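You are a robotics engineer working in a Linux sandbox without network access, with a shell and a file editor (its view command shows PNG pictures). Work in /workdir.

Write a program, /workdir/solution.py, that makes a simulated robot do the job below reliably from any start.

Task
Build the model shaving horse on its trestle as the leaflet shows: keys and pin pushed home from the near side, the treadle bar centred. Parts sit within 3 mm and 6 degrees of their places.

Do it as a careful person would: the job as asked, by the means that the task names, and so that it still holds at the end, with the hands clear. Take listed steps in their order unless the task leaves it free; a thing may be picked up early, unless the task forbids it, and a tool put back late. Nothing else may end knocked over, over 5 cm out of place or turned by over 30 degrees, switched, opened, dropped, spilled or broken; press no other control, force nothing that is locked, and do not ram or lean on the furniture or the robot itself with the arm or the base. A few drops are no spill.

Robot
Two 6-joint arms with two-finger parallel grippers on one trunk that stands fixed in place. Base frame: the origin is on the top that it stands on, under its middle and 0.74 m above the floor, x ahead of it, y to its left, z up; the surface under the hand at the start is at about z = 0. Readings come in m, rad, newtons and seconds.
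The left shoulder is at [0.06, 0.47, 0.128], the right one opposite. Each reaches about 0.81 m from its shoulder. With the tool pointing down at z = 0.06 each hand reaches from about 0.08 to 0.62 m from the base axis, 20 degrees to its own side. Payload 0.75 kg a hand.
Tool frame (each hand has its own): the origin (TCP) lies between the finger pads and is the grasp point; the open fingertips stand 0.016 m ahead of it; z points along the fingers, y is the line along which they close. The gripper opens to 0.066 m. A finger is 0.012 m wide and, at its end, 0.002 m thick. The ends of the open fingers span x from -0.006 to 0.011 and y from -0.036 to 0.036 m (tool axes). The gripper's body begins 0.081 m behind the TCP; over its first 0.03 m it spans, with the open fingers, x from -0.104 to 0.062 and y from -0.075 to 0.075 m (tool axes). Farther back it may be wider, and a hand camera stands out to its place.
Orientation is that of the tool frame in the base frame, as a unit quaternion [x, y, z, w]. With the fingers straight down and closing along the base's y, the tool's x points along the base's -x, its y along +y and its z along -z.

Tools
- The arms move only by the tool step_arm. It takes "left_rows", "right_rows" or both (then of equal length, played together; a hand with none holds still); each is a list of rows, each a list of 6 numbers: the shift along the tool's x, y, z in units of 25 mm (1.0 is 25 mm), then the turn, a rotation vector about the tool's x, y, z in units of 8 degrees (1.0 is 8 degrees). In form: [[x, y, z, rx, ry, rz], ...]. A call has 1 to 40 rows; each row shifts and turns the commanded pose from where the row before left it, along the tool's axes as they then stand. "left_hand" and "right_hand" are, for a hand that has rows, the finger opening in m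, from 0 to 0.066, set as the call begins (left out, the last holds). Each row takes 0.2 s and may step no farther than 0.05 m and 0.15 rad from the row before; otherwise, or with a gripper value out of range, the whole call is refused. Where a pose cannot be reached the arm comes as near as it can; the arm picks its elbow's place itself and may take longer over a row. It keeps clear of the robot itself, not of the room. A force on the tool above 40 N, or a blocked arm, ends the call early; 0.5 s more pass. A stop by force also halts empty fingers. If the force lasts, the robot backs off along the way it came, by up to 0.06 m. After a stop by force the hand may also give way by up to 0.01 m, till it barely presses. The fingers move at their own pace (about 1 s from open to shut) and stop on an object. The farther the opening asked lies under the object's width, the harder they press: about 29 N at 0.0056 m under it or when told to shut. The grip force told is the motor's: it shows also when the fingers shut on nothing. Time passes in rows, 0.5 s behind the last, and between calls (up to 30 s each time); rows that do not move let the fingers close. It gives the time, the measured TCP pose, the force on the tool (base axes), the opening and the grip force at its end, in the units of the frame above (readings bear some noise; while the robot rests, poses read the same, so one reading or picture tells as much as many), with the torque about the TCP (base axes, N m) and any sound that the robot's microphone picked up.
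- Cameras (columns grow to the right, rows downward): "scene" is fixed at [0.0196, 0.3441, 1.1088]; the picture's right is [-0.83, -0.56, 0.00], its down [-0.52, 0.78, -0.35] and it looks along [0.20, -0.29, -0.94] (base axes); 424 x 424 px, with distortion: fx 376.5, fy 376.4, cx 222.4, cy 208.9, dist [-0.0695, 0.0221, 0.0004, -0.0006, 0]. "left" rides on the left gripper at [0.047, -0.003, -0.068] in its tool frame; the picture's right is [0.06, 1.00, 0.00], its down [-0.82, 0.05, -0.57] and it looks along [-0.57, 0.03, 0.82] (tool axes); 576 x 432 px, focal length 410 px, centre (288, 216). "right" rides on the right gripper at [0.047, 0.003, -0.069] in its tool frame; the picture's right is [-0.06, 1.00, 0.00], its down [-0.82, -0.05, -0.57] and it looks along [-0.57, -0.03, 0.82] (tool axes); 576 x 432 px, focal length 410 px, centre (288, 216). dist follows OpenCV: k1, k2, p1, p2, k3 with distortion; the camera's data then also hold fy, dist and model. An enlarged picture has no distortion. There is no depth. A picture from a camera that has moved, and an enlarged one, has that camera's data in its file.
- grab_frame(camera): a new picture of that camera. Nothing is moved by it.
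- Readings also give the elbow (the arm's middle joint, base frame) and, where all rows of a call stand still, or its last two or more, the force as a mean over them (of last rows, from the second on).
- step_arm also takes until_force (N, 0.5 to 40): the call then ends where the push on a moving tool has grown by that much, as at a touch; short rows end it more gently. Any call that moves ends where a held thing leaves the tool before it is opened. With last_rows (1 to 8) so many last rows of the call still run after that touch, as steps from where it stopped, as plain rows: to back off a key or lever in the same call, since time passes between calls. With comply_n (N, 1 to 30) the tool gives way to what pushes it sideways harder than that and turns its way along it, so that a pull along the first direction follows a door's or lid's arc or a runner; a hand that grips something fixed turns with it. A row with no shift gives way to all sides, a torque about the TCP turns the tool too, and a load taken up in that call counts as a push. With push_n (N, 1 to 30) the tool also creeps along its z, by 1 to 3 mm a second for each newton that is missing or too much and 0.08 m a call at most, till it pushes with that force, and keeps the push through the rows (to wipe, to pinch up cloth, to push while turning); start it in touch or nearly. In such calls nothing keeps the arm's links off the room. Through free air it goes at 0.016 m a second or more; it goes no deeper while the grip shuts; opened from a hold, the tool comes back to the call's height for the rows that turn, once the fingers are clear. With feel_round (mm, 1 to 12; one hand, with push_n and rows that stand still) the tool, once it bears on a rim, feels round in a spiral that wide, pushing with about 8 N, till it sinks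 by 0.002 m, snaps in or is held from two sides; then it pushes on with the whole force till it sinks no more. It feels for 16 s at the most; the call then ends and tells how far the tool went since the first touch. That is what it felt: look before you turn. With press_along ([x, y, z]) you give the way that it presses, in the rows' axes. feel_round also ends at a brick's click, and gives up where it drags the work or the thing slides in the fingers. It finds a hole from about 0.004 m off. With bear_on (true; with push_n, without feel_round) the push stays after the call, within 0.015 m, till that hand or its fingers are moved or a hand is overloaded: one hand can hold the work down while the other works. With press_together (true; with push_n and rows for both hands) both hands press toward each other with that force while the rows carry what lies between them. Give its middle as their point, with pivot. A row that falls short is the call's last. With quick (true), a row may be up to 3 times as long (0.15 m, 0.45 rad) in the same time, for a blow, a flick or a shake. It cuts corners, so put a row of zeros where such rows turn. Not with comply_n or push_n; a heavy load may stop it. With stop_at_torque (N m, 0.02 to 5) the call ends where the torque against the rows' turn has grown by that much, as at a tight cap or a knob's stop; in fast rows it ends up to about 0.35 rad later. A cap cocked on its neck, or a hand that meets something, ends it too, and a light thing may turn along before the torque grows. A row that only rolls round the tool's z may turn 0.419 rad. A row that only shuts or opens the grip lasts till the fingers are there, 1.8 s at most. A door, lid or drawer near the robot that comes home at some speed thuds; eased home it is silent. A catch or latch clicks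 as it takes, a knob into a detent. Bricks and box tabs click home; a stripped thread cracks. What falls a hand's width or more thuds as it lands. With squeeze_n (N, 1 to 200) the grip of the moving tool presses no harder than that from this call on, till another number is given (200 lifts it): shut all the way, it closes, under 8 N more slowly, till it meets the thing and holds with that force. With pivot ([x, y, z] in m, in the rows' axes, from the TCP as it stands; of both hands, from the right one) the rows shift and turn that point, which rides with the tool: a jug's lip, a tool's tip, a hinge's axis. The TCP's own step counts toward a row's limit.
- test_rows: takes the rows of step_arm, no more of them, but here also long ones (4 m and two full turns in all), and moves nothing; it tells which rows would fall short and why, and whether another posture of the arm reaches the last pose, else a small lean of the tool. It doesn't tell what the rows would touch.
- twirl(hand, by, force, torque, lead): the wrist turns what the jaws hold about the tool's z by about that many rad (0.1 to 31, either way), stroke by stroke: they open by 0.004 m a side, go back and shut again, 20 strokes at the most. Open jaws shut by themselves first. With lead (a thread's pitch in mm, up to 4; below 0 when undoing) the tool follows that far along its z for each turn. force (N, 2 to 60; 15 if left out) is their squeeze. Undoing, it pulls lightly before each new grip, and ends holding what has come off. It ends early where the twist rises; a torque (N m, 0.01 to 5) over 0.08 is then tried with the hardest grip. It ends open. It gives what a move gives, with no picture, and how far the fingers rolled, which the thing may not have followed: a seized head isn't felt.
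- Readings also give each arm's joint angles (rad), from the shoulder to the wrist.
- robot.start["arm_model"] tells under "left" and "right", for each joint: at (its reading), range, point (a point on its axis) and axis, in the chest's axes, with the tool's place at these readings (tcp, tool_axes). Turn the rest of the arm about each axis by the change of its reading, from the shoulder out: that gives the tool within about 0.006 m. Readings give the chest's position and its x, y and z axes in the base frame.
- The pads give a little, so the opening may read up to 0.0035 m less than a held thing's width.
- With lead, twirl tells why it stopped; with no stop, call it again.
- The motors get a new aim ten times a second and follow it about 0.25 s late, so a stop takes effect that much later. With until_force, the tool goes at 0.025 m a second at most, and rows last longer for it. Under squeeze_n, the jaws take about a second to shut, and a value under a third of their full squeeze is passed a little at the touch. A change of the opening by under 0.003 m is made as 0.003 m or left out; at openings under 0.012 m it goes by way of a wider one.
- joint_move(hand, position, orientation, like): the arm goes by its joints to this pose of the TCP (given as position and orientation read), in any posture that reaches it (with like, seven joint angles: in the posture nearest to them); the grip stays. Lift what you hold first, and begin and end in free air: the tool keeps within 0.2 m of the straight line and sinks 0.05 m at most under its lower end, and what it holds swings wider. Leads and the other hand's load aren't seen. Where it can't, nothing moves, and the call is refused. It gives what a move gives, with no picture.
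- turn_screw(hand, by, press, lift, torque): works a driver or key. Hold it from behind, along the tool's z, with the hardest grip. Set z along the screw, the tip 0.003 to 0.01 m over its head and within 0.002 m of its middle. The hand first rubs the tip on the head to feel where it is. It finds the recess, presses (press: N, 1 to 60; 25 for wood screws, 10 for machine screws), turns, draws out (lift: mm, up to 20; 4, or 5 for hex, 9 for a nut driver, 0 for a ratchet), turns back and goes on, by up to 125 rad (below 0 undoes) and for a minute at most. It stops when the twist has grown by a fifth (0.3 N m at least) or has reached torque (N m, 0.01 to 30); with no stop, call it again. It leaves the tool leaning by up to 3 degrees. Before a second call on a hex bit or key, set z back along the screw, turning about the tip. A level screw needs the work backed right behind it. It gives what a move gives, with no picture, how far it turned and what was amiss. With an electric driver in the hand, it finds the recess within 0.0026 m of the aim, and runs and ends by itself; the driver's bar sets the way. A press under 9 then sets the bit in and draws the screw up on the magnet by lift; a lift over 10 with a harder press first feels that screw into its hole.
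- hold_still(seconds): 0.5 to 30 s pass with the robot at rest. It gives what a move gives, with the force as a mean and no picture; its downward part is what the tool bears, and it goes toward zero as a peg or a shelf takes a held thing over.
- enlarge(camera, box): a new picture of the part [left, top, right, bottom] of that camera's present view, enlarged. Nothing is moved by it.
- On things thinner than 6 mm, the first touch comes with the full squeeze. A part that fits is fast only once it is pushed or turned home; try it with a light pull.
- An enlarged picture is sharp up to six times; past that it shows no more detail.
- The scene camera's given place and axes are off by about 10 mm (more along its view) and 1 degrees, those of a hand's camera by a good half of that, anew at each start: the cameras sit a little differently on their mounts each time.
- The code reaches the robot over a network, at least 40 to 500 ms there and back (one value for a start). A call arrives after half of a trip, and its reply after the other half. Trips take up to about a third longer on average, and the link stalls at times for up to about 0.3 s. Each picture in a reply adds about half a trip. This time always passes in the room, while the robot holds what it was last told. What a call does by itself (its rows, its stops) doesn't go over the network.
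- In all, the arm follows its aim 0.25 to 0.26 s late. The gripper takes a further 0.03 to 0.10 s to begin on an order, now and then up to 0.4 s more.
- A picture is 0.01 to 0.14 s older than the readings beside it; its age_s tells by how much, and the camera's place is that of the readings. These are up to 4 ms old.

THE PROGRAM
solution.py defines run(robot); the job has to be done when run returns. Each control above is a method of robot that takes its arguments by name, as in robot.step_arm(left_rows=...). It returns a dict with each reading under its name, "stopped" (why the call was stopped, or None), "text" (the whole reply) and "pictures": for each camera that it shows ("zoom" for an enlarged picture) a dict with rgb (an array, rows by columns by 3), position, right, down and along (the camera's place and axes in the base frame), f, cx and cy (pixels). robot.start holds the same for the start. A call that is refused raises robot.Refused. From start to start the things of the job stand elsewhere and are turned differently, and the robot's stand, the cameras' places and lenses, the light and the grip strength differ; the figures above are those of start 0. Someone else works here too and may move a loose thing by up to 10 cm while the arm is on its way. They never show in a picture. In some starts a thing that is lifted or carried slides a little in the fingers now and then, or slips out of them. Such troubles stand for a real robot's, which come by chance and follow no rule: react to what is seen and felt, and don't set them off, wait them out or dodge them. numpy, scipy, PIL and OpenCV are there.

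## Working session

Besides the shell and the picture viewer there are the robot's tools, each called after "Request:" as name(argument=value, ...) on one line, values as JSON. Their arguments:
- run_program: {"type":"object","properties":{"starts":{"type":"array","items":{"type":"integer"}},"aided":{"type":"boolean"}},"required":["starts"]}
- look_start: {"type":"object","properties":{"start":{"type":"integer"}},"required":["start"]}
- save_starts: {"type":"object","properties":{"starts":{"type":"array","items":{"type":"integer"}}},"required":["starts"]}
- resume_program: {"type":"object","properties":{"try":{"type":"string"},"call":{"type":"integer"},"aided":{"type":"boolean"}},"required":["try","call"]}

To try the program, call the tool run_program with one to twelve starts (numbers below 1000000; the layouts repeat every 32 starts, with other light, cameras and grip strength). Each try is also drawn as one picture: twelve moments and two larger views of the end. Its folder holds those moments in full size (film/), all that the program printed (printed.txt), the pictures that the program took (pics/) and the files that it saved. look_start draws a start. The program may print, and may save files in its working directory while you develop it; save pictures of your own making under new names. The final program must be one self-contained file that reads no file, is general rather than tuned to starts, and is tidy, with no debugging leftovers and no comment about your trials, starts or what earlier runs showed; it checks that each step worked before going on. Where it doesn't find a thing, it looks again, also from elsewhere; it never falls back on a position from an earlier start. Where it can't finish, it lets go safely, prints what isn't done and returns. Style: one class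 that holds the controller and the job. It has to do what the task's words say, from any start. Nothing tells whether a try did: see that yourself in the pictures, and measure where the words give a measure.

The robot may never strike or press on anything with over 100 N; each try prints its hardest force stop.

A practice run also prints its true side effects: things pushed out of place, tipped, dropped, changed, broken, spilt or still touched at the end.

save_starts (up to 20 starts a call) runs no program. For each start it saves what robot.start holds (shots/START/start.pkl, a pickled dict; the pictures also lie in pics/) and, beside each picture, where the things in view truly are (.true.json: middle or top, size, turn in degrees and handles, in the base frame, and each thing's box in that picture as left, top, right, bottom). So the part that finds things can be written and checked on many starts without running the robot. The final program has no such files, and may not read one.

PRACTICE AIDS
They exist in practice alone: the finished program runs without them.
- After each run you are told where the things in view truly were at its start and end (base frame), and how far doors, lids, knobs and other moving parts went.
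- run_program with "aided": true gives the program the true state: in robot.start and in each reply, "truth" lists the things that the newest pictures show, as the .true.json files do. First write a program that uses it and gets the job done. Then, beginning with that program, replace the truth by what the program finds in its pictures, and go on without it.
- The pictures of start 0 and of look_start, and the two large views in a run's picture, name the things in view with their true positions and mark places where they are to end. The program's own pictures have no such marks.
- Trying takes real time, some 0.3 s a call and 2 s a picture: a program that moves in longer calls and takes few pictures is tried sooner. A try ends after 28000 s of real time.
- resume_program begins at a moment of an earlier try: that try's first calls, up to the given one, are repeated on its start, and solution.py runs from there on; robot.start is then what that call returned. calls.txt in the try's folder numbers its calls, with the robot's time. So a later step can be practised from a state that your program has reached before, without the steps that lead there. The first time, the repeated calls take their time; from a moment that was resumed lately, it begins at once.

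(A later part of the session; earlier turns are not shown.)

View /tmp/m.png

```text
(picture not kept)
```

```bash
cd /workdir && sed -n 1,252p src/c_vision.py
```

```text
# ---------------------------------------------------------------- pictures

EDGE_BIAS = (0.3, 0.1 * MM)


def lens_of(picture):
    return dict(focal=picture['f'], centre=np.array([picture['cx'], picture['cy']]) - 0.5,
                size=np.array(np.shape(picture['rgb'])[1::-1]))


def make_view(picture):
    """A hand camera's picture, with the camera's pose as given."""
    rgb = np.asarray(picture['rgb'])
    axes = Rotation.from_matrix(np.c_[picture['right'], picture['down'], picture['along']]).as_matrix()
    return Record(rgb=rgb, tone=cv2.GaussianBlur(np.sqrt(rgb.astype(np.float32) + 8), (0, 0), 0.7), **lens_of(picture),
                  frame=pose(picture['position'], axes), blockers=[], balls=None, freedoms=(), creep=np.eye(4))


def project(view, points):
    """Pixels and depths of points."""
    local = (points - view.frame[:3, 3]) @ view.frame[:3, :3]
    depth = np.maximum(local[..., 2], 0.005)
    return local[..., :2] / depth[..., None] * view.focal + view.centre, depth


def point_at(view, pixels, height):
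    """Where the rays of pixels meet the level plane at a height."""
    rays = (pixels - view.centre) / view.focal @ view.frame[:3, :2].T + view.frame[:3, 2]
    return view.frame[:3, 3] + rays * (height - view.frame[2, 3]) / np.minimum(rays[..., 2:], -0.05)


def in_picture(view, pixels, margin=3):
    return np.all((pixels >= margin) & (pixels < view.size - 1 - margin), axis=-1)


def lookup(image, pixels):
    pixels = pixels.astype(np.float32)
    return cv2.remap(image, pixels[..., 0], pixels[..., 1], cv2.INTER_LINEAR, borderMode=cv2.BORDER_REPLICATE)


def in_sight(eye, points, centres, radii):
    """Which points no ball hides from the eye."""
    lengths = length(points - eye, axis=1)[:, None]
    along = unit(points - eye) @ (centres - eye).T
    nearest = np.clip(along, 0, lengths)
    return np.all(np.sum((centres - eye) ** 2, 1) - 2 * along * nearest + nearest ** 2 > radii ** 2, 1)


def visible_edges(view, model, frame, others=(), pitch=4.0):
    """Samples of the edges that a model shows in a view, with their normals in the picture.

    The samples of one line share its error, so the more there are, the less say each has.
    """
    eye = view.frame[:3, 3]
    sight = place(inverse(frame), eye) - model.points
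    facing = np.einsum('nkj,nj->nk', model.normals, sight) > 0
    outline = facing[:, 0] != facing[:, 1]
    density = length(np.cross(model.tangents, sight), axis=1) / np.sum(sight ** 2, 1)
    index = np.flatnonzero((outline | (facing.all(1) & model.sharp))
                           & (model.rank < density * view.focal * model.spacing / pitch))
    points = place(frame, model.points[index])
    pixels, depth = project(view, points)
    keep = in_picture(view, pixels) & (depth > 0.03)
    for other, other_frame in [(model, frame), *others, *view.blockers]:
        keep[keep] = thickness(other, other_frame, eye, points[keep]) < 0.3 * MM
    if view.balls:
        keep[keep] = in_sight(eye, points[keep], *view.balls)
    index, points, pixels = index[keep], points[keep], pixels[keep]
    along = unit(project(view, points + model.tangents[index] @ frame[:3, :3].T * 0.1 * MM)[0] - pixels)
    weight, lines = np.where(outline[index], 1.0, 0.5), model.lines[index]
    shared = np.bincount(lines)[lines] * (EDGE_BIAS[0] ** 2 + (EDGE_BIAS[1] * view.focal / depth[keep]) ** 2)
    return Record(points=points, pixels=pixels, across=np.c_[-along[:, 1], along[:, 0]],
                  weight=weight, say=weight / (1 + shared * pitch / 8))


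def edge_strength(slope):
    return 1 - 1 / (1 + (np.maximum(slope - 0.12, 0) / 0.35) ** 2)


def edge_maps(view):
    """For each of eight bearings, how near each pixel is to a picture edge that runs across that bearing."""
    right, down = (cv2.Sobel(view.tone, -1, *order, scale=0.25) for order in ((1, 0), (0, 1)))
    xx, xy, yy = (cv2.GaussianBlur(np.einsum('ijk,ijk->ij', *pair), (0, 0), 1)
                  for pair in ((right, right), (right, down), (down, down)))
    strength, doubled = edge_strength(np.sqrt(xx + yy)), np.arctan2(2 * xy, xx - yy)
    layers = [strength * np.exp(5 * np.cos(doubled - k * np.pi / 4) - 5) for k in range(8)]
    return np.array([cv2.GaussianBlur(cv2.dilate(layer, np.ones((3, 3))), (0, 0), 1.5) for layer in layers])


def edge_peaks(view, edges, reach, count=4):
    """Offsets and strengths of the strongest picture edges across each sample."""
    steps = np.arange(-reach - 2, reach + 3)
    line = edges.pixels[:, None] + edges.across[:, None] * steps[:, None]
    along = edges.across[:, None, ::-1] * [1.5, -1.5]
    profile = sum(lookup(view.tone, line + side * along) for side in (-1, 0, 1)) / 3
    slope = length(profile[:, 2:] - profile[:, :-2], axis=2)
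    before, here, after = slope[:, :-2], slope[:, 1:-1], slope[:, 2:]
    strength = np.where((here >= before) & (here > after), here, 0)
    offset = steps[2:-2] + np.clip(0.5 * (before - after) / np.minimum(before - 2 * here + after, -1e-6), -0.5, 0.5)
    best = np.argsort(-strength, 1)[:, :count]
    return np.take_along_axis(offset, best, 1), edge_strength(np.take_along_axis(strength, best, 1))


def mouth_excess(view, face):
    """By how much, in width and height together, a key hole's mouth in the middle of a face is larger than the hole."""
    excess = 0.0
    for across, along, size in ((X, Z, KEY_HOLE[0]), (Z, X, KEY_HOLE[1])):
        steps = np.arange(-size / 2 - 2.6, size / 2 + 2.6, 0.1)
        points = (steps[:, None, None] * across + np.linspace(-3, 3, 40)[:, None] * along) * MM
        profile = lookup(view.tone, project(view, place(face, points))[0]).mean(1)
        slope = length(profile[4:] - profile[:-4], axis=1)
        edges = steps[3:-3][(slope[1:-1] > 0.25) & (slope[1:-1] >= np.maximum(slope[:-2], slope[2:]))]
        excess += edges.max(initial=size / 2) - edges.min(initial=-size / 2) - size
    return excess * MM


def freedom(centre, shift, angle, axes=np.eye(3)):
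    """A way in which poses may be off: spreads of shifts along, and of turns about, axes through a centre.

    Its amounts, counted in those spreads, are how far they are taken to be off.
    """
    return Record(centre=np.array(centre), basis=block_diag(axes * shift, axes * angle), amounts=np.zeros(6))


def moved(frame, *freedoms):
    for each in reversed(freedoms):
        twist = each.basis @ each.amounts
        frame = pose(each.centre + twist[:3], turn(twist[3:])) @ shifted(frame, -each.centre)
    return frame


def freedoms_of(items):
    return list({id(each): each for item in items for each in item.freedoms}.values())


def set_amounts(freedoms, amounts):
    for each, six in zip(freedoms, amounts.reshape(-1, 6)):
        each.amounts = six


def body(model, frame, *freedoms, held=False):
    """A model to be fitted; one that is held has moved in each view by that view's creep."""
    return Record(model=model, frame=frame, freedoms=freedoms, held=held)


def changed(record, **fields):
    return Record(**{**vars(record), **fields})


def pixel_rates(view, points, freedom):
    """How the pixels of points move with a freedom's amounts."""
    pixels, depth = project(view, points)
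    axes, slant = view.frame[:3, :3].T, (pixels - view.centre) / view.focal
    pull = (axes[:2] - slant[:, :, None] * axes[2]) * (view.focal / depth)[:, None, None]
    return np.concatenate([pull, np.cross((points - freedom.centre)[:, None], pull)], 2) @ freedom.basis


def moving_edges(views, bodies, others, free, pitch, reach):
    """The samples of the bodies' edges that the free freedoms move, with their rates and the picture edges nearby."""
    frames, samples = [moved(item.frame, *item.freedoms) for item in bodies], []
    for (v, view), (k, item) in itertools.product(enumerate(views), enumerate(bodies)):
        solids = [(each.model, view.creep @ frame if each.held else frame) for each, frame in zip(bodies, frames)]
        signs = [(id(each) in map(id, item.freedoms)) - (id(each) in map(id, view.freedoms)) for each in free]
        view = changed(view, frame=moved(view.frame, *view.freedoms))
        edges = any(signs) and visible_edges(view, *solids[k], [*others, *solids[:k], *solids[k + 1:]], pitch)
        if edges and len(edges.points):
            still = np.zeros((len(edges.points), 2, 6))
            edges.rates = np.concatenate([sign * pixel_rates(view, edges.points, each) if sign else still
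                                          for sign, each in zip(signs, free)], 2)
            edges.rows = np.einsum('ni,nij->nj', edges.across, edges.rates)
            edges.view, edges.body = np.outer([v, k], np.ones(len(edges.points), int))
            edges.offsets, edges.strengths = edge_peaks(view, edges, reach)
            samples.append(vars(edges))
    if not samples:
        return None
    return Record(**{name: np.concatenate([each[name] for each in samples]) for name in samples[0]})


def fit(views, bodies, others=(), free=None, spread=2.5):
    """Move bodies and cameras, within their freedoms or the free ones, till the bodies' edges lie on the pictures'.

    Gives the bodies' poses, how many edge samples of each body found an edge in each view, and which share that is.
    """
    free = free or freedoms_of([*views, *bodies])
    amounts, last = np.concatenate([each.amounts for each in free]), False
    information, (hits, totals), votes = np.eye(len(amounts)), np.zeros((2, len(views), len(bodies))), 0.0
    while not last:
        edges, start, last = moving_edges(views, bodies, others, free, 4, int(2 * spread) + 2), amounts, spread < 1
        if edges is None:
            break
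        for _ in range(6):
            misses = edges.offsets - (edges.rows @ (amounts - start))[:, None]
            likely = edges.strengths * np.exp(-0.5 * (misses / spread) ** 2)
            likely *= edges.say[:, None] / (likely.sum(1, keepdims=True) + 0.25) * 0.3 / spread ** 2
            information = np.eye(len(amounts)) + edges.rows.T @ (edges.rows * likely.sum(1)[:, None])
            amounts = amounts + np.linalg.solve(information, edges.rows.T @ np.sum(likely * misses, 1) - amounts)
            spread = max(0.8, spread * 0.9)
        set_amounts(free, amounts)
        if last:
            found = np.max(edges.strengths * np.exp(-0.5 * (misses / 1.2) ** 2), 1)
            np.add.at(hits, (edges.view, edges.body), edges.weight * found)
            np.add.at(totals, (edges.view, edges.body), edges.weight)
            votes = np.sqrt(edges.weight * edges.say) @ found
    share = hits.sum() / max(totals.sum(), 5)
    return Record(frames=[moved(item.frame, *item.freedoms) for item in bodies], amounts=amounts,
                  information=information, hits=hits, totals=totals, share=share,
                  shares=hits.sum(0) / np.maximum(totals.sum(0), 5),
                  merit=1.6 * votes * share - 0.25 * amounts @ amounts)


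def promising_starts(views, edges, first, count):
    """Some unlike amounts, climbed to from many at random, for which edge samples come near like picture edges."""
    random, maps = np.random.default_rng(1), np.array([edge_maps(view) for view in views])
    layers = 8 * edges.view + np.round(np.arctan2(*edges.across.T[::-1]) * 8 / np.pi).astype(int) % 8
    votes, wide = np.sqrt(edges.weight * edges.say), np.abs(edges.rates).max((0, 1)) > 2.5
    rows, rates = edges.rows[:, wide], edges.rates[:, :, wide].astype(np.float32)
    ways = wide.sum()
    stride = inverse(np.linalg.cholesky(rows.T @ (rows * votes[:, None]) / votes.sum() / 2 ** 2 + 6 * np.eye(ways)))

    def scores(steps):
        x, y = (np.clip(steps.astype(np.float32) @ rates[:, k].T + edges.pixels[:, k].astype(np.float32) + 0.5, 0,
                        maps.shape[3 - k] - 1).astype(np.int32) for k in (0, 1))
        nearness = maps.ravel()[(layers * maps.shape[2] + y) * maps.shape[3] + x]
        return nearness @ votes - 0.15 * np.sum((first[wide] + steps) ** 2, -1)

    steps = random.normal(size=(600 * count, ways)) * random.uniform(0.3, 1.6, (600 * count, 1))
    steps = steps[np.argsort(-scores(steps))[:10 * count]]
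    for size in (1.5, 1.2, 1, 0.7, 0.5, 0.3):
        scatter = size * random.normal(size=(len(steps), 24, ways)) @ stride
        brood = steps[:, None] + scatter * np.linspace(0, 1.5, 24)[:, None]
        steps = brood[np.arange(len(steps)), scores(brood).argmax(1)]
    starts = [first]
    for step in steps[np.argsort(-scores(steps))]:
        start = first + step @ np.eye(len(first))[wide]
        if len(starts) <= count and all(np.abs(edges.rows @ (start - other)).max() > 4 for other in starts):
            starts.append(start)
    return starts


def best_fit(views, bodies, others=(), free=None, count=3):
    """The best of a fit from where things are taken to be and of fits from some promising places round about."""
    free = free or freedoms_of([*views, *bodies])
    first, results = np.concatenate([each.amounts for each in free]), []
    edges = moving_edges(views, bodies, others, free, 7, 1)
    for start in promising_starts(views, edges, first, count) if edges else [first]:
        set_amounts(free, start)
        results.append(fit(views, bodies, others, free))
    best = max(results, key=lambda result: result.merit)
    set_amounts(free, best.amounts)
    return best
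```

```bash
cd /workdir && cat src/i_measure.py; grep -n "def covering_balls" -A16 src/a_geometry.py; grep -n "def box_distances" -A14 src/*.py
```

```text
    # ------------------------------------------------------------ measuring hands and parts against the model

    @staticmethod
    def unsure(view, scale=1.0):
        """A view whose camera may be off by as much as its arm may."""
        doubt = view.doubt * scale
        return changed(view, freedoms=[freedom(view.tool[:3, 3], 3 * MM * doubt, 1 * DEG * doubt)])

    @staticmethod
    def adopt(view):
        """Fix an arm by how far its camera was found to be off."""
        view.arm.fix, view.arm.doubt = moved(view.fix, *view.freedoms), TRACKED

    def grip_freedom(self, arm, slide, tilt):
        """How a held part may be off: slid and turned between the pads, and tilted against them."""
        tool = self.tool(arm)
        return freedom(tool[:3, 3], MM * np.array([2 * slide, 0.6 * tilt, 2 * slide]),
                       DEG * np.array([tilt, 2.5 * slide, tilt]), tool[:3, :3])

    def locate(self, thing, view, frame):
        """Fit a resting part near a pose to a view; the result also holds that view and tells if the part is there."""
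        model, view = thing.kind.model, self.unsure(view)
        tilt = min(np.abs(frame[2, :3] - rest[2, :3]).max() for rest in thing.kind.rests)
        level = tilt < 0.06 or len(thing.kind.same) > 2
        rest = resting_freedom(model, frame, 3 * MM, 3 * DEG, 0.5 * MM, (0.5 if level else 3) * DEG)
        result = best_fit([view], [body(model, frame, rest)], self.solids([thing]))
        fitted = changed(view, frame=moved(view.frame, *view.freedoms))
        colour = agreement([(fitted, self.signs([fitted], thing)[0])], model, result.frames[0])
        return changed(result, view=view, there=result.share > 0.4 and colour > 0.25 - 6 * max(result.share - 0.6, 0))

    def fit_grip(self, arm, view):
        """How a part lies in a hand by that hand's own view, and by which share it is matched better than it was."""
        others, best = self.solids([arm.load]), None
        down = view.tool[:3, :3] @ (-view.tool[2, :3] * (X + Z))

        def held(slide, tilt, sunk=0):
            frame = shifted(view.tool @ arm.grip, sunk * MM * down)
            return [body(arm.load.kind.model, frame, self.grip_freedom(arm, slide, tilt))]

        for slide, count, sunk in ((1, 2, 0), (4, 6, 0), (3, 4, 15), (3, 4, 30)):
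            result = best_fit([view], held(slide, 0.8, sunk), others, count=count)
            if best is None or (result.merit > 1.05 * best.merit
                                and (not sunk or result.share > best.share + sunk / 200)):
                best = result
            if best.share >= arm.grip_share:
                break
        arm.grip_share = min(0.9 * best.share, 0.7)
        return inverse(view.tool) @ best.frames[0], best.share - fit([view], held(0.05, 0.05), others, spread=0.9).share

    def assembly(self, scale, pushed):
        """Bodies for the trestle, which may have moved or been pushed across, and the built parts with their play."""
        frame = self.trestle.frame
        shift = [scale * MM, (4 if pushed else scale) * MM, 0]
        slide = freedom(place(frame, TRESTLE.model.middle), shift, Z * 0.3 * DEG * scale, frame[:3, :3])
        bodies = {0: body(TRESTLE.model, frame, slide)}
        for number, step in enumerate(LEAFLET_STEPS, 1):
            if number not in self.missing():
                part, parent = self.parts[number], bodies[step.on]
                frame = parent.frame @ step.seat @ step.kind.same[part.stroke.home]
                last = parent.frame @ inverse(self.parts[step.on].frame) @ part.frame
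                play = freedom((frame @ step.pivot)[:3, 3], step.play[:3], step.play[3:], parent.frame[:3, :3])
                twist = twist_between(frame @ step.pivot, last @ step.pivot)
                play.amounts = np.clip(np.linalg.pinv(play.basis) @ twist, -3, 3)
                bodies[number] = body(step.kind.model, frame, *parent.freedoms, play)
        return list(bodies.values())

    @staticmethod
    def fit_cameras(views, bodies, others):
        """Fit the cameras of views, one after the other, to what is built; gives the views that recognise it."""
        known = []
        for view in views:
            if best_fit([*known, view], bodies, others, freedoms_of([view, *bodies])).hits[-1].sum() > 25:
                known.append(view)
        return known

    def fit_load(self, arm, views, bodies):
        """Fit the part that an arm holds, as it lay in the hand or as it may have slipped, along with all else.

        The result also tells the least share of the part that any view bears out.
        """
        thing, own, results = arm.load, views[0], []
        slipped, gain = self.fit_grip(arm, own)
        views = [changed(view, creep=view.blockers[HANDS.index(arm.name)][1] @ inverse(own.tool)) for view in views]
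        free, others = freedoms_of([*views, *bodies]), self.solids([*self.built, thing])
        start = np.concatenate([each.amounts for each in free])
        for scale, count in ((0.6 if thing.depth > thing.stroke.step.gate - 10 * MM else 0.3, 4), (2, 8)):
            for grip in [arm.grip, slipped][:1 + (gain > 0.1)]:
                slip = self.grip_freedom(arm, scale, scale)
                load = body(thing.kind.model, own.tool @ grip, *own.freedoms, slip, held=True)
                set_amounts(free, start)
                best_fit(views, [*bodies, load], others, load.freedoms, count)
                result = fit(views, [*bodies, load], others, [*free, slip])
                results.append(changed(result, least=np.min((result.hits[:, -1] + 8) / (result.totals[:, -1] + 8)),
                                       merit=result.merit * (1 - 0.02 * scale)))
            best = max(results, key=lambda result: result.merit)
            if best.least > 0.58:
                break
        set_amounts(free, best.amounts)
        return best

    def measure(self, thing, views):
        """Fit the arms, what is built and a part that is held or in its hole to views; tells if all was recognised.

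        If the part is held, the first view is from the hand that holds it.
        """
        arm, step, held = views[0].arm, thing.stroke.step, int(thing.state == 'held')
        pushed = held and step.level and thing.depth < step.gate + 2 * HOVER and views[1].doubt == TRACKED
        bodies, others = self.assembly(max(view.doubt for view in views), pushed), self.solids(self.built)
        views = [self.unsure(view) for view in views]
        views = views[:held] + self.fit_cameras(views[held:], bodies, others)
        if len(views) == held:
            return False
        result = self.fit_load(arm, views, bodies) if held else fit(views, bodies, others)
        if result.share < (0.52 if held else 0.4) or (held and (result.least < 0.3 or result.shares[-1] < 0.4)):
            return False
        for view in views:
            self.adopt(view)
        for each, frame in zip(self.built, result.frames):
            each.frame = frame
        if held:
            arm.grip = inverse(moved(views[0].tool, *views[0].freedoms)) @ result.frames[-1]
            thing.frame = self.tool(arm) @ arm.grip
            return True
        return self.find_depth(thing, [changed(view, frame=moved(view.frame, *view.freedoms)) for view in views])

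    def find_depth(self, thing, views):
        """Slide a part along its hole, to where views show it; tells whether they do."""
        step, model, others, results = thing.stroke.step, thing.kind.model, self.solids([thing]), []
        play = np.maximum(2 * step.play, np.r_[step.way ** 2 * 5 * MM, 0, 0, 0])
        hole = place(self.on_way(thing.stroke, 0), model.middle)
        if sum(len(visible_edges(view, model, thing.frame, others).points) for view in views) < 25:
            return False
        for depth in [thing.depth, *np.arange(0, step.borne + 10 * MM, 14 * MM)]:
            loose = freedom(hole, play[:3], play[3:], self.parts[step.on].frame[:3, :3])
            views = [changed(view, freedoms=[lens_freedom(view, 0.2 * MM, 0.05 * DEG)]) for view in views]
            result = best_fit(views, [body(model, self.on_way(thing.stroke, depth, 0.0), loose)], others, count=2)
            result.depth = self.depth_of(thing.stroke, result.frames[0])
            result.merit -= min(abs(result.depth - thing.depth) / (4 * MM), 3) + 9 * (result.depth < -6 * MM)
            results.append(result)
        best = max(results, key=lambda each: each.merit)
        if best.share < 0.45 or best.hits.sum() < 10:
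            return False
        thing.frame, thing.depth = best.frames[0], best.depth
        return True

    def both_views(self, arm, focus):
        """The view from the hand at work, and a close one from the hand that looks on."""
        return [self.look(arm), self.look(self.other(arm), focus, WINDOW)]

    def measure_load(self, arm, post, twice):
        """Measure a held part, if wished or needed from both of the onlooker's stands; tells whether that worked."""
        onlooker, arm.doubt = self.other(arm), max(arm.doubt, 0.7 * twice)
        views = self.both_views(arm, post.focus)
        if not twice and self.measure(arm.load, views):
            return True
        post.stands.reverse()
        if self.travel(onlooker, post.stands[0]):
            views.append(self.look(onlooker, post.focus, WINDOW))
        return any(self.measure(arm.load, chosen) for chosen in (views, views[::2], views[:2]) if len(chosen) > 1)

    def examine(self, thing):
        """Measure a part in its hole from where it is seen well; tells whether it is there."""
        middle, out = place(thing.frame, thing.kind.model.middle), self.way_out(thing.stroke.step, 1)
        middle = middle + out * max(0.0, 20 * MM * (thing.kind is PIN))
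        first = self.arms[(int(middle[1] < 0) + thing.failures) % 2]
        dip = (20 if thing.kind is BAR else 75 if thing.kind is KEY else 50) * DEG
        for arm, swings in ((first, (1.0, -1.0)), (self.other(first), (1.0, -1.0)), (first, (0.0,))):
            if arm is not first:
                self.find_trestle()
            self.park(self.other(arm))
            side = yaw_of(self.trestle.frame) + np.pi / 2 - self.heading(arm, middle)
            if (self.watch(arm, middle, dip, 0.24, np.add(swings, side), subject=thing)
                    and self.measure(thing, [self.look(arm, middle, thing.kind.model.radius + 35 * MM)])):
                return True
        return False

    def insight(self, view, thing, frame, focus):
        """How much a view tells of a part's pose against what is built, as information on a twist at the focus."""
        scene = [(thing.kind.model, frame), *[(each.kind.model, each.frame) for each in self.built]]
        others, sums = self.solids([thing, *self.built]), np.zeros((2, 6, 6)) + np.eye(6) / (5 * MM) ** 2
        for k, (model, frame) in enumerate(scene):
            edges = visible_edges(view, model, frame, [*scene[:k], *scene[k + 1:], *others], 12)
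            rows = np.einsum('ni,nij->nj', edges.across, pixel_rates(view, edges.points, freedom(focus, 1, 20)))
            sums[min(k, 1)] += rows.T @ (rows * (edges.weight * edges.say)[:, None]) / 2
        sight = focus - view.frame[:3, 3]
        cross = skew(unit(sight))
        bias = block_diag(np.outer(sight, sight) * 0.015 ** 2, -cross @ cross * (0.35 * MM) ** 2)
        return inverse(inverse(sums).sum(0) + bias + np.eye(6) * (0.1 * MM) ** 2)

    def look_on(self, worker, thing, focus, poses):
        """Choose two stands from which the free arm's camera best shows a held part meet its place, and go to one.

        They keep clear of the part's poses. Gives the point watched and the stands, or None.
        """
        arm, tools = self.other(worker), poses @ inverse(worker.grip)
        postures = np.r_[joints_for(worker.chain, np.r_[tools, tools[-1:] @ thing.kind.retreat]), worker.joints[None]]
        centres, radii = self.balls(worker, postures[np.isfinite(postures).all(1)])
        grid = np.array(list(itertools.product(np.arange(0, 360, 15) * DEG, np.array([3, 12, 24, 38, 55]) * DEG,
                                               (0.17, 0.23, 0.31, 0.42), CAMERA_ROLLS)))
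        beside = (centres.reshape(-1, 3), np.tile(radii, len(centres)))
        numbers, cameras, stands = self.viewpoints(arm, focus, grid, beside, GLANCES)
        squarely = np.sum(cameras[:, :3, 2] * unit(focus - cameras[:, :3, 3]), 1)
        costs = (2 * grid[numbers, 2] + 0.02 / joint_room(stands) - 2 * squarely
                 + thing.failures * self.random.uniform(0, 0.3, len(numbers)))
        order = np.argsort(costs)
        order = order[np.unique(numbers[order] // 48, return_index=True)[1]]
        lens, gains = lens_of(self.robot.start['pictures'][arm.name]), np.zeros((2, len(order), 6, 6))
        for (stage, frame), (slot, k) in itertools.product(enumerate(poses[1:]), enumerate(order)):
            view = Record(frame=cameras[k], balls=arm_balls(worker.chain, postures[1 + stage], HAND_BALLS),
                          blockers=[(fingers(worker.gap, 7), tools[1 + stage]),
                                    (fingers(WIDE_OPEN), cameras[k] @ inverse(arm.mount))], **lens)
            view.focal = grid[numbers[k], 2] * lens['centre'][1] / WINDOW
            view.centre = 2 * view.centre - project(view, focus)[0]
            gains[stage, slot] = self.insight(view, thing, frame, focus)
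        costs, stands = costs[order], stands[order]
        both = gains[:, :, None] + gains[:, None] + np.eye(6) / (3 * MM) ** 2
        doubts = np.tensordot([0.7, 0.3], np.log(np.trace(inverse(both), axis1=-2, axis2=-1)), 1)
        costs = doubts + (costs + costs[:, None]) / 2 + 0.03 * np.abs(stands - stands[:, None]).sum(2)
        for _ in range(4 * bool(len(order))):
            first, second = np.unravel_index(costs.argmin(), costs.shape)
            if self.travel(arm, stands[first], WIDE_OPEN):
                return Record(focus=focus, stands=list(stands[[first, second]]))
            costs[first] = costs[:, first] = np.inf
        return None
228:def covering_balls(model):
229-    """Balls (x, y, z and radius) that together hold a model."""
230-    balls = []
231-    for low, high in model.bounds:
232-        counts = np.ceil((high - low) / np.clip((high - low).min(), 8 * MM, 0.12 * model.radius + 8 * MM) - 0.01)
233-        cell = (high - low) / counts
234-        balls += [[*low + np.add(index, 0.5) * cell, length(cell) / 2] for index in np.ndindex(*counts.astype(int))]
235-    return np.array(balls)
src/d_arm.py:112:def box_distances(boxes, points, horizon=0.1):
src/d_arm.py-113-    """Each point's distance from the nearest box, up to a horizon; below zero inside."""
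src/d_arm.py-114-    flat = points.reshape(-1, 3)
src/d_arm.py-115-    nearest = np.full(len(flat), horizon)
src/d_arm.py-116-    for obstacle in boxes if len(flat) else ():
src/d_arm.py-117-        local = np.abs(place(obstacle.back, flat))
src/d_arm.py-118-        if obstacle.drum:
src/d_arm.py-119-            local[:, 0], local[:, 1] = np.hypot(local[:, 0], local[:, 1]), 0
src/d_arm.py-120-        beyond = local - obstacle.half
src/d_arm.py-121-        farthest = np.maximum(np.maximum(beyond[:, 0], beyond[:, 1]), beyond[:, 2])
src/d_arm.py-122-        close = np.flatnonzero(farthest - obstacle.skin < nearest)
src/d_arm.py-123-        outside = length(np.maximum(beyond[close], 0), axis=1)
src/d_arm.py-124-        nearest[close] = np.minimum(nearest[close], np.where(outside > 0, outside, farthest[close]) - obstacle.skin)
src/d_arm.py-125-    return nearest.reshape(points.shape[:-1])
src/d_arm.py-126-
```

```bash
cd /workdir && W=150 ./lg 051_start351 553 980 'depth|check|plan|insert' | grep -v find_depth | head -70
```

```text
553 === checkpoint 553 lever
559 plan lever:loose@[31.3 10.9 0.] R cost 1.7 at [-5.6 0. 176.3] z [-0.1 0.8 -0.6] w 14 side 1 end 0 
582 > insert R
587 depth 158.8 off [-0.2 1.5 0.] ang [0.4 0.4 -0.2] ERR [0.1 -1.8 1.5] 
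603 depth 139.0 off [-2.2 -0.7 0.] ang [0.1 0.3 0.1] ERR [-0.6 -1.1 0.7] 
606 depth 131.3 off [-1.3 0.2 0.] ang [0.1 0.2 -0.3] ERR [-0.6 -1.4 1.] 
609 depth 119.0 off [0.6 -0.1 0.] ang [-0.1 -0.1 0.3] ERR [-0.3 -1.4 0.7] 
612 depth 103.3 off [-0.4 -1.1 0.] ang [-0.1 0.3 -0.5] ERR [-1. -0.6 1.] 
615 depth 88.3 off [-1.6 0.3 0.] ang [0. 0.2 -0.1] ERR [-1.1 -0.1 -0.] 
618 depth 72.3 off [1.4 0.2 0.] ang [0.2 -0.1 -0.] ERR [-0.5 -0.9 0.] 
621 depth 58.9 off [0.7 0.2 0.] ang [0.3 -0.1 -0.] ERR [-0.4 -0.8 0.5] 
624 depth 43.9 off [0.2 -0.1 0.] ang [-0.1 -0.1 -0.3] ERR [-0.9 -0.5 -0.4] 
627 depth 29.0 off [0.1 0.1 0.] ang [0.2 -0.2 -0.3] ERR [-0.1 -0.6 -0.3] 
630 depth 13.0 off [-0.4 0.5 0.] ang [0.5 0.1 -0.3] ERR [-0.1 -0.7 -0.3] 
633 depth -0.3 off [2.1 -0.7 0.] ang [-0.1 -0.2 -0.1] ERR [-0.1 -1.3 -0.6] 
633 < insert (102s)
633 depth -0.3 off [2.1 -0.7 0.] ang [-0.1 -0.2 -0.1] ERR [-0.1 -1.3 -0.6] 
639 depth -0.2 off [1. -0.1 0.] ang [-0. -0.1 0.4] ERR [-0.1 -0.6 -0.5] 
639 check lever:built@[41.2 0.6 1.8] depth -0.2 
640 === checkpoint 640 pin
645 plan pin:loose@[19.5 -10.3 1.8] R cost 4.4 at [0. -29.1 6.9] z [-0.1 -0. -1.] w 14 side 1 end 26 
666 > insert R
671 depth 66.1 off [1.5 0. 2.2] ang [1.7 0. 0.5] ERR [0.2 -0.2 -0.1] 
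687 depth 57.7 off [0.9 0. -0.9] ang [-0.1 -0.4 -0.2] ERR [1. -0.5 -0.] 
690 depth 49.2 off [0.9 0. -1.2] ang [-0. -0.3 -0.2] ERR [0.3 -0.3 0.2] 
693 depth 40.7 off [-0. 0. 0.2] ang [0.5 0.5 0.2] ERR [0.6 -0.5 -0.6] 
696 depth 31.7 off [0.1 0. 0.] ang [0.5 -0.1 -0.2] ERR [0.8 -0.7 0.1] 
699 depth 26.7 off [0.7 0. -1.2] ang [-1.7 -0.2 -1.4] ERR [1.6 -1.4 0.] 
699 < insert (61s)
699 depth 26.7 off [0.7 0. -1.2] ang [-1.7 -0.2 -1.4] ERR [1.6 -1.4 0.] 
705 depth 26.2 off [-0.2 0. -0.3] ang [1.6 -0. 0.2] ERR [1. -0.7 -0.6] 
705 check pin:started@[44.2 -0.1 14.5] depth 26.2 
706 === checkpoint 706 pin
706 plan_onward pin:started@[44.2 -0.1 14.5] R cost 1.9 at [0. -32.7 6.5] z [-0.3 0.7 -0.6] w 14 side 1 end 0 
731 > insert R
737 depth 26.5 off [-0.4 -0. 1.6] ang [3.2 -0.4 0.8] ERR [0.1 -1. 0.4] 
740 depth 18.9 off [-0.4 0. 0.4] ang [0.6 -0.2 -0.] ERR [-0.6 -1.3 0.3] 
743 depth 9.8 off [0.3 0. 0.] ang [0.5 -0.3 -0.3] ERR [0.4 -1.1 -0.1] 
746 depth 5.2 off [1.4 -0. -1.2] ang [-3.1 -0.6 -3.5] ERR [-0.6 -3.6 0.9] 
749 depth 0.2 off [0. 0. 0.1] ang [0.7 0.9 0.] ERR [-0.8 -1.7 0.3] 
749 < insert (74s)
749 depth 0.2 off [0. 0. 0.1] ang [0.7 0.9 0.] ERR [-0.8 -1.7 0.3] 
755 depth 0.2 off [-0.1 -0. -0.] ang [0.2 0. 0.4] ERR [-0.4 -1.7 0.3] 
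755 check pin:built@[41.4 0.4 14.6] depth 0.2 
756 === checkpoint 756 treadle bar
762 plan treadle bar:loose@[19.9 -14.5 1.6] R cost 8.7 at [0. 54. 13.] z [0. -0. -1.] w 9 relay 
792 === checkpoint 792 treadle bar
795 plan treadle bar:loose@[29.2 -16.6 0.4] L cost 3.5 at [0. -60.5 11.3] z [0.1 -0.5 -0.9] w 9 side -1 end 0 
823 > insert L
829 depth 83.3 off [-1.7 0. 6.] ang [0.3 -0.9 0.2] ERR [-2.4 -0.5 0.2] 
844 depth 70.3 off [1. -0. -1.3] ang [0. -0.1 0.1] ERR [-0.7 -0.4 0.7] 
852 depth 70.0 off [0.3 -0. -0.6] ang [0.1 0.1 0.2] ERR [-0.7 0.4 -0.] 
855 depth 60.9 off [-0. 0. 0.3] ang [-0.6 0.7 -0.] ERR [-1.3 -0.5 -0.1] 
858 depth 50.8 off [-4.8 0. -0.2] ang [-0.6 2. 0.4] ERR [-1.2 -0.8 0.1] 
861 depth 49.1 off [0.7 0. 0.4] ang [-0.3 -0.1 -0.5] ERR [-1. -1. 0.4] 
864 depth 39.8 off [0. 0. 0.6] ang [-0.2 0.2 0.4] ERR [-1.3 -1.1 -0.4] 
867 depth 31.1 off [-0.2 0. 0.4] ang [-0.5 0.9 0.5] ERR [-0.5 -0.8 -0.3] 
870 depth 21.8 off [-0.7 0. 0.3] ang [-1.1 0.3 0.2] ERR [-1.2 -1. -0.4] 
873 depth 12.7 off [0.1 0. 0.5] ang [-0.4 -0.1 0.2] ERR [-0.8 -1.1 -0.1] 
876 depth 4.0 off [-0.2 0. 0.6] ang [-1.1 0.7 0.5] ERR [-1.1 -0.8 0.] 
879 depth 0.3 off [0.7 0. 0.5] ang [-0.3 -0.3 0.2] ERR [-0.7 -0.7 -0.9] 
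879 < insert (106s)
879 depth 0.3 off [0.7 0. 0.5] ang [-0.3 -0.3 0.2] ERR [-0.7 -0.7 -0.9] 
885 depth 0.6 off [0.1 0. 0.2] ang [-0.4 0. 0.7] ERR [-0.2 -0.2 -1.1] 
885 check treadle bar:built@[41.4 1.3 4.4] depth 0.6 
886 === checkpoint 886 head
891 plan head:loose@[39.4 -26. 0.1] R cost 2.3 at [-6.7 0. 17.5] z [-0.4 -0.1 -0.9] w 48 side 1 end 0 
914 > insert R
919 depth 57.9 off [-0.1 -0.5 -0.] ang [0.3 -0.7 0.8] ERR [-0.2 -1.5 -1.9] 
935 depth 51.0 off [2.6 -0.8 0.2] ang [0.1 0.3 0.1] ERR [0.4 -1.7 -0.1] 
```

```bash
cd /workdir && P='checkpoint|plan|check |STOP|well_held F|find |insert F|pick F|holds|lost|line_up|back_out'; echo 348; W=125 ./lg 051_start348 215 345 "$P" | grep -v '> '; echo 324; W=125 ./lg 051_start324 1030 1200 "$P" | grep -v '> '; echo 334;  W=125 ./lg 051_start334 540 1330 "$P" | grep -v '> ' | grep -v checkpoint
```

```text
348
228 check riser:built@[32. 6.6 9.1] depth -0.1 
229 === checkpoint 229 bridge
234 plan bridge:loose@[8.4 20.9 0.2] L cost 19.1 at [-30.9 3.6 24.9] z [-0.3 -0.1 -0.9] w 49 relay 
245 STOP stopped in row 6 (left hand): the force on the tool passed its limit at 42 N (the readings are from after the stop);
247 < pick False (11s)
261 check riser:built@[31.8 12.5 9.1] depth -0.1 
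264 check riser:built@[31.9 6.6 9.1] depth -0.2 
265 === checkpoint 265 bridge
271 find bridge:loose@[8.4 20.9 0.3] 
274 plan bridge:loose@[8.4 21. 0.3] L cost 19.5 at [-34.9 3.5 25.4] z [-0.3 0.1 -1.] w 49 relay 
300 === checkpoint 300 bridge
303 plan bridge:loose@[52.8 43.2 -0.] L cost 1.3 at [-46.4 0. 20.4] z [0.1 -0. -1.] w 44 side 1 end 0 
324
1045 < pick False (16s)
1056 === checkpoint 1056 key
1062 find key:loose@[16.8 -39.1 0.5] 
1065 plan key:loose@[16.8 -39.2 0.5] R cost 19.8 at [4. -35.5 8.] z [-0.7 0.4 -0.6] w 12 relay 
1077 STOP stopped in row 6 (right hand): the force on the tool passed its limit at 40 N (the readings are from after the stop
1079 < pick False (12s)
1090 === checkpoint 1090 key
1096 find key:loose@[16.8 -39.2 0.5] 
1099 plan key:loose@[16.8 -39.2 0.5] R cost 20.6 at [3.6 -34.3 8.5] z [-0.7 0.4 -0.6] w 11 relay 
1125 === checkpoint 1125 key
1133 plan key:loose@[17.8 5.3 0.5] L cost 6.0 at [0. -25.4 12.6] z [-0. 0.2 -1.] w 8 side 1 end 0 (12s)
1192 check key:started@[35.6 6. 19.4] depth 1.4 
1193 === checkpoint 1193 key
334
553 check key:started@[38.4 7.6 16.2] depth 1.5 
572 check key:built@[38.6 7.5 16.1] depth -0.1 
579 plan lever:loose@[56. 19.6 0.8] L cost 4.2 at [0. 0. 172.] z [0.4 -0. -0.9] w 18 relay (18s)
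613 plan lever:loose@[51. 38. 0.] L cost 3.8 at [0. 0. 172.] z [0. -0. -1.] w 14 relay (19s)
649 plan lever:loose@[37. 25.1 0.] L cost 1.4 at [-4.9 0. 176.9] z [-0. -0.7 -0.7] w 14 side 1 end 0 
726 check lever:built@[38.7 1.5 1.6] depth -2.0 
732 plan pin:loose@[35.6 -26.5 0.9] R cost 1.8 at [0. -31.4 10.4] z [0.1 0. -1.] w 14 side 1 end 0 
747 well_held False [-0. 5.7 -5.9][2.4 0.1 -0.4] 
762 plan pin:loose@[42.4 -35.1 0.7] R cost 1.8 at [0. -31.7 12.9] z [-0.1 0.1 -1.] w 14 side 1 end 0 
776 STOP stopped in row 6 (right hand): the held thing left the tool; the commanded pose is now the Ad one
777 < pick False (13s)
794 find pin:loose@[42.4 -35.1 0.6] 
797 plan pin:loose@[42.5 -35.1 0.6] R cost 2.5 at [0. -35. 12.] z [-0.3 0.2 -0.9] w 14 side 1 end 0 
868 check pin:built@[38.5 1.5 14.6] depth -0.3 
874 plan treadle bar:loose@[35.8 -30.7 1.5] R cost 4.1 at [0. -58. 9.7] z [0.4 0. -0.9] w 9 side 1 end 41 
891 well_held False [-0. -3.6 0.3][24.7 -0.3 0.1] 
906 plan treadle bar:loose@[28.8 -46.6 0.4] R cost 5.2 at [0. 57.4 12.6] z [-0. 0.3 -1.] w 9 side 1 end 41 
984 check treadle bar:started@[34.7 1.3 4.1] depth 41.2 
985 plan_onward treadle bar:started@[34.7 1.3 4.1] R cost 2.2 at [0. 59.2 -9.1] z [0.5 0.5 -0.7] w 9 side 1 end 0 
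1031 check treadle bar:started@[38.1 1.5 4.3] depth 6.7 
1032 plan_onward treadle bar:started@[38.1 1.5 4.3] R cost 1.7 at [0. 59.2 9.1] z [0.5 0.3 -0.8] w 9 side 1 end 0 
1064 check treadle bar:built@[38.8 1.6 4.4] depth -0.3 
1070 plan head:loose@[19.5 -18.8 -0.] R cost 4.7 at [-5.4 0. 21.4] z [-0.1 0.1 -1.] w 48 relay (18s)
1100 plan head:loose@[46. -29.8 0.] R cost 1.5 at [1.3 0. 20.1] z [-0. 0.5 -0.9] w 48 side 1 end 0 
1160 check head:built@[38.7 0.2 16.7] depth -0.1 
1166 plan key:loose@[21.1 -43. 0.5] R cost 18.9 at [-4.3 -15.8 17.] z [-0.4 0.2 -0.9] w 12 relay 
1182 < pick False (13s)
1199 find key:loose@[20.8 -43. 0.5] (7s)
1202 plan key:loose@[20.8 -43. 0.5] R cost 19.4 at [-4.2 -21. 17.5] z [-0.4 0.1 -0.9] w 15 relay 
1218 < pick False (13s)
1235 find key:loose@[19.6 -43.3 0.5] (8s)
1238 plan key:loose@[19.7 -43.3 0.5] R cost 18.9 at [-2.2 -34.5 12.5] z [-0.1 -0.6 -0.8] w 12 relay 
1254 < pick False (12s)
1271 find key:loose@[18.7 -43.4 0.5] (13s)
1274 plan key:loose@[18.7 -43.4 0.5] R cost 5.5 at [0. -29.9 10.3] z [-0.1 -0.5 -0.8] w 8 side 1 end 0 
```

```bash
cd /workdir && P='plan|check |STOP|well_held F|find |insert F|pick F|holds|lost|line_up|back_out'; echo 350; W=125 ./lg 051_start350 730 1420 "$P" | grep -v '> '; sed -n 60,200p dev/hook.py | cut -c1-220 | grep -nE "opts|def " | head -40
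```

```text
350
730 check key:built@[31. 6.3 16.] depth -0.2 
737 plan lever:loose@[38.5 30.7 0.9] L cost 0.9 at [0. 0. 172.] z [0.1 -0.6 -0.8] w 14 side 1 end 0 
817 check lever:built@[31.1 0.4 1.8] depth 0.0 
823 plan pin:loose@[28.2 -27.3 1.8] R cost 2.0 at [0. -31.4 10.4] z [0.1 -0. -1.] w 14 side 1 end 0 
892 check pin:built@[30.9 0.4 14.6] depth -0.3 
898 plan treadle bar:loose@[28.5 -31.5 1.6] R cost 6.3 at [0. 54. 10.5] z [0. -0. -1.] w 9 side 1 end 41 
927 well_held False [0.1 2.2 -0.9][-9.2 -0. 0.1] 
927 < insert False (14s)
928 < back_out 
928 well_held False [0.1 2.2 -0.9][-9.2 -0. 0.1] 
955 plan treadle bar:loose@[41.4 -33.9 0.4] R cost 8.2 at [0. 54. 13.] z [-0. 0. -1.] w 9 side 1 end 41 
1020 check treadle bar:started@[26.8 0.5 4.1] depth 43.3 
1021 plan_onward treadle bar:started@[26.8 0.5 4.1] R cost 2.6 at [0. -55.4 10.4] z [0.2 0.5 -0.8] w 9 side 1 end 31 
1053 check treadle bar:started@[27.6 0.4 4.1] depth 33.8 
1054 plan_onward treadle bar:started@[27.6 0.4 4.1] L cost 5.5 at [0. -62.3 6.4] z [-0.8 -0.4 -0.5] w 9 side 1 end 20 
1091 check treadle bar:started@[29. 0.1 4.3] depth 20.5 
1092 plan_onward treadle bar:started@[29. 0.1 4.3] L cost 2.1 at [0. -61.9 -10.3] z [-0.5 -0.6 -0.6] w 9 side 1 end 0 
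1135 check treadle bar:built@[31. 0.2 4.4] depth -0.4 
1141 plan head:loose@[3.9 -11.4 0.] NONE 
1141 plan_drag R cost 3.3 shift [10.7 -9. 0.] at [5.3 -11.5 3.3] z [-0.4 0.6 -0.7] (18s)
1167 find head:loose@[3.8 -11.4 -0.] 
1170 plan head:loose@[3.8 -11.4 -0.] NONE 
1170 plan_drag R cost 3.8 shift [10.7 -9. 0.] at [4.2 -10.3 3.2] z [-0.5 0.5 -0.7] (14s)
1192 find head:loose@[19.3 -21.1 0.1] 
1195 plan head:loose@[19.3 -21.1 0.1] R cost 6.8 at [3.4 0. 18.4] z [-0.1 -0.7 -0.7] w 48 side 1 end 0 
1257 check head:built@[30.9 -0.8 16.7] depth 0.0 
1264 plan key:loose@[22.2 -38.7 0.5] R cost 13.4 at [0. -4.8 9.2] z [0.2 -0.7 -0.6] w 8 relay 
1293 plan key:loose@[41.1 -44.2 0.5] R cost 7.5 at [0. -25.4 12.6] z [-0.1 0.2 -1.] w 8 side 1 end 0 
1321 well_held False [-0.1 -0.7 0.1][4.3 -0.2 0.1] 
1321 < insert False (11s)
1321 well_held False [-0.1 -0.7 0.1][4.3 -0.2 0.1] 
1348 plan key:loose@[40.1 -40.2 0.5] R cost 5.4 at [0. -25.4 12.6] z [-0.1 0.2 -1.] w 8 side 1 end 0 
1407 check key:started@[31. 0.3 19.4] depth 0.9 
3:    def mshot(s,r,p,t,vs):
7:    def tw(a,b): t=G['twist_between'](a,b); return f'{t[:3]/MM}{t[3:]/DEG}'
8:    def brief(x):
13:    def wrap(name,after=None,enter=False):
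15:        def g(self,*a,**k):
45:    def prog(s,r,p,t):
49:    def plan(s,r,p,t,*a):
54:    fo=B.follow; S.moves=[]; num=os.getcwd().split('start')[-1]; num=int(num) if num.isdigit() else 0; S.rng=np.random.default_rng(num); S.drops=opts.get('ndrop',3)*(num in opts.get('drop',()))
55:    def follow(self,arm,postures,*a,**k):
57:        if arm.load and sys._getframe(1).f_code.co_name=='travel' and S.drops and S.rng.random()<opts.get('pdrop',0.12):
66:        def persistent_id(s,o):
69:        def persistent_load(s,n): return kinds[n]
70:    def dump(name):
72:        def g(self,*a):
78:    if opts.get('cor'): dump('measure'); dump('locate')
80:    def find_leaflet(self,views):
85:    def advance(self,number):
90:        if os.path.exists('/tmp/stop') or number>opts.get('upto',99) or sum(t.failures for t in self.things)>opts.get('fails',5): raise KeyboardInterrupt
93:    def run(robot):
96:            if opts.get('state'):
97:                e=B.__new__(B); vars(e).update(Un(open(opts['state'],'rb')).load()); e.robot=spy
98:                pics=Un(open(os.path.dirname(opts['state'])+'/start.pkl','rb')).load(); spy.start=pics
110:            if 'main' in opts: opts['main'](e,P,S)
```

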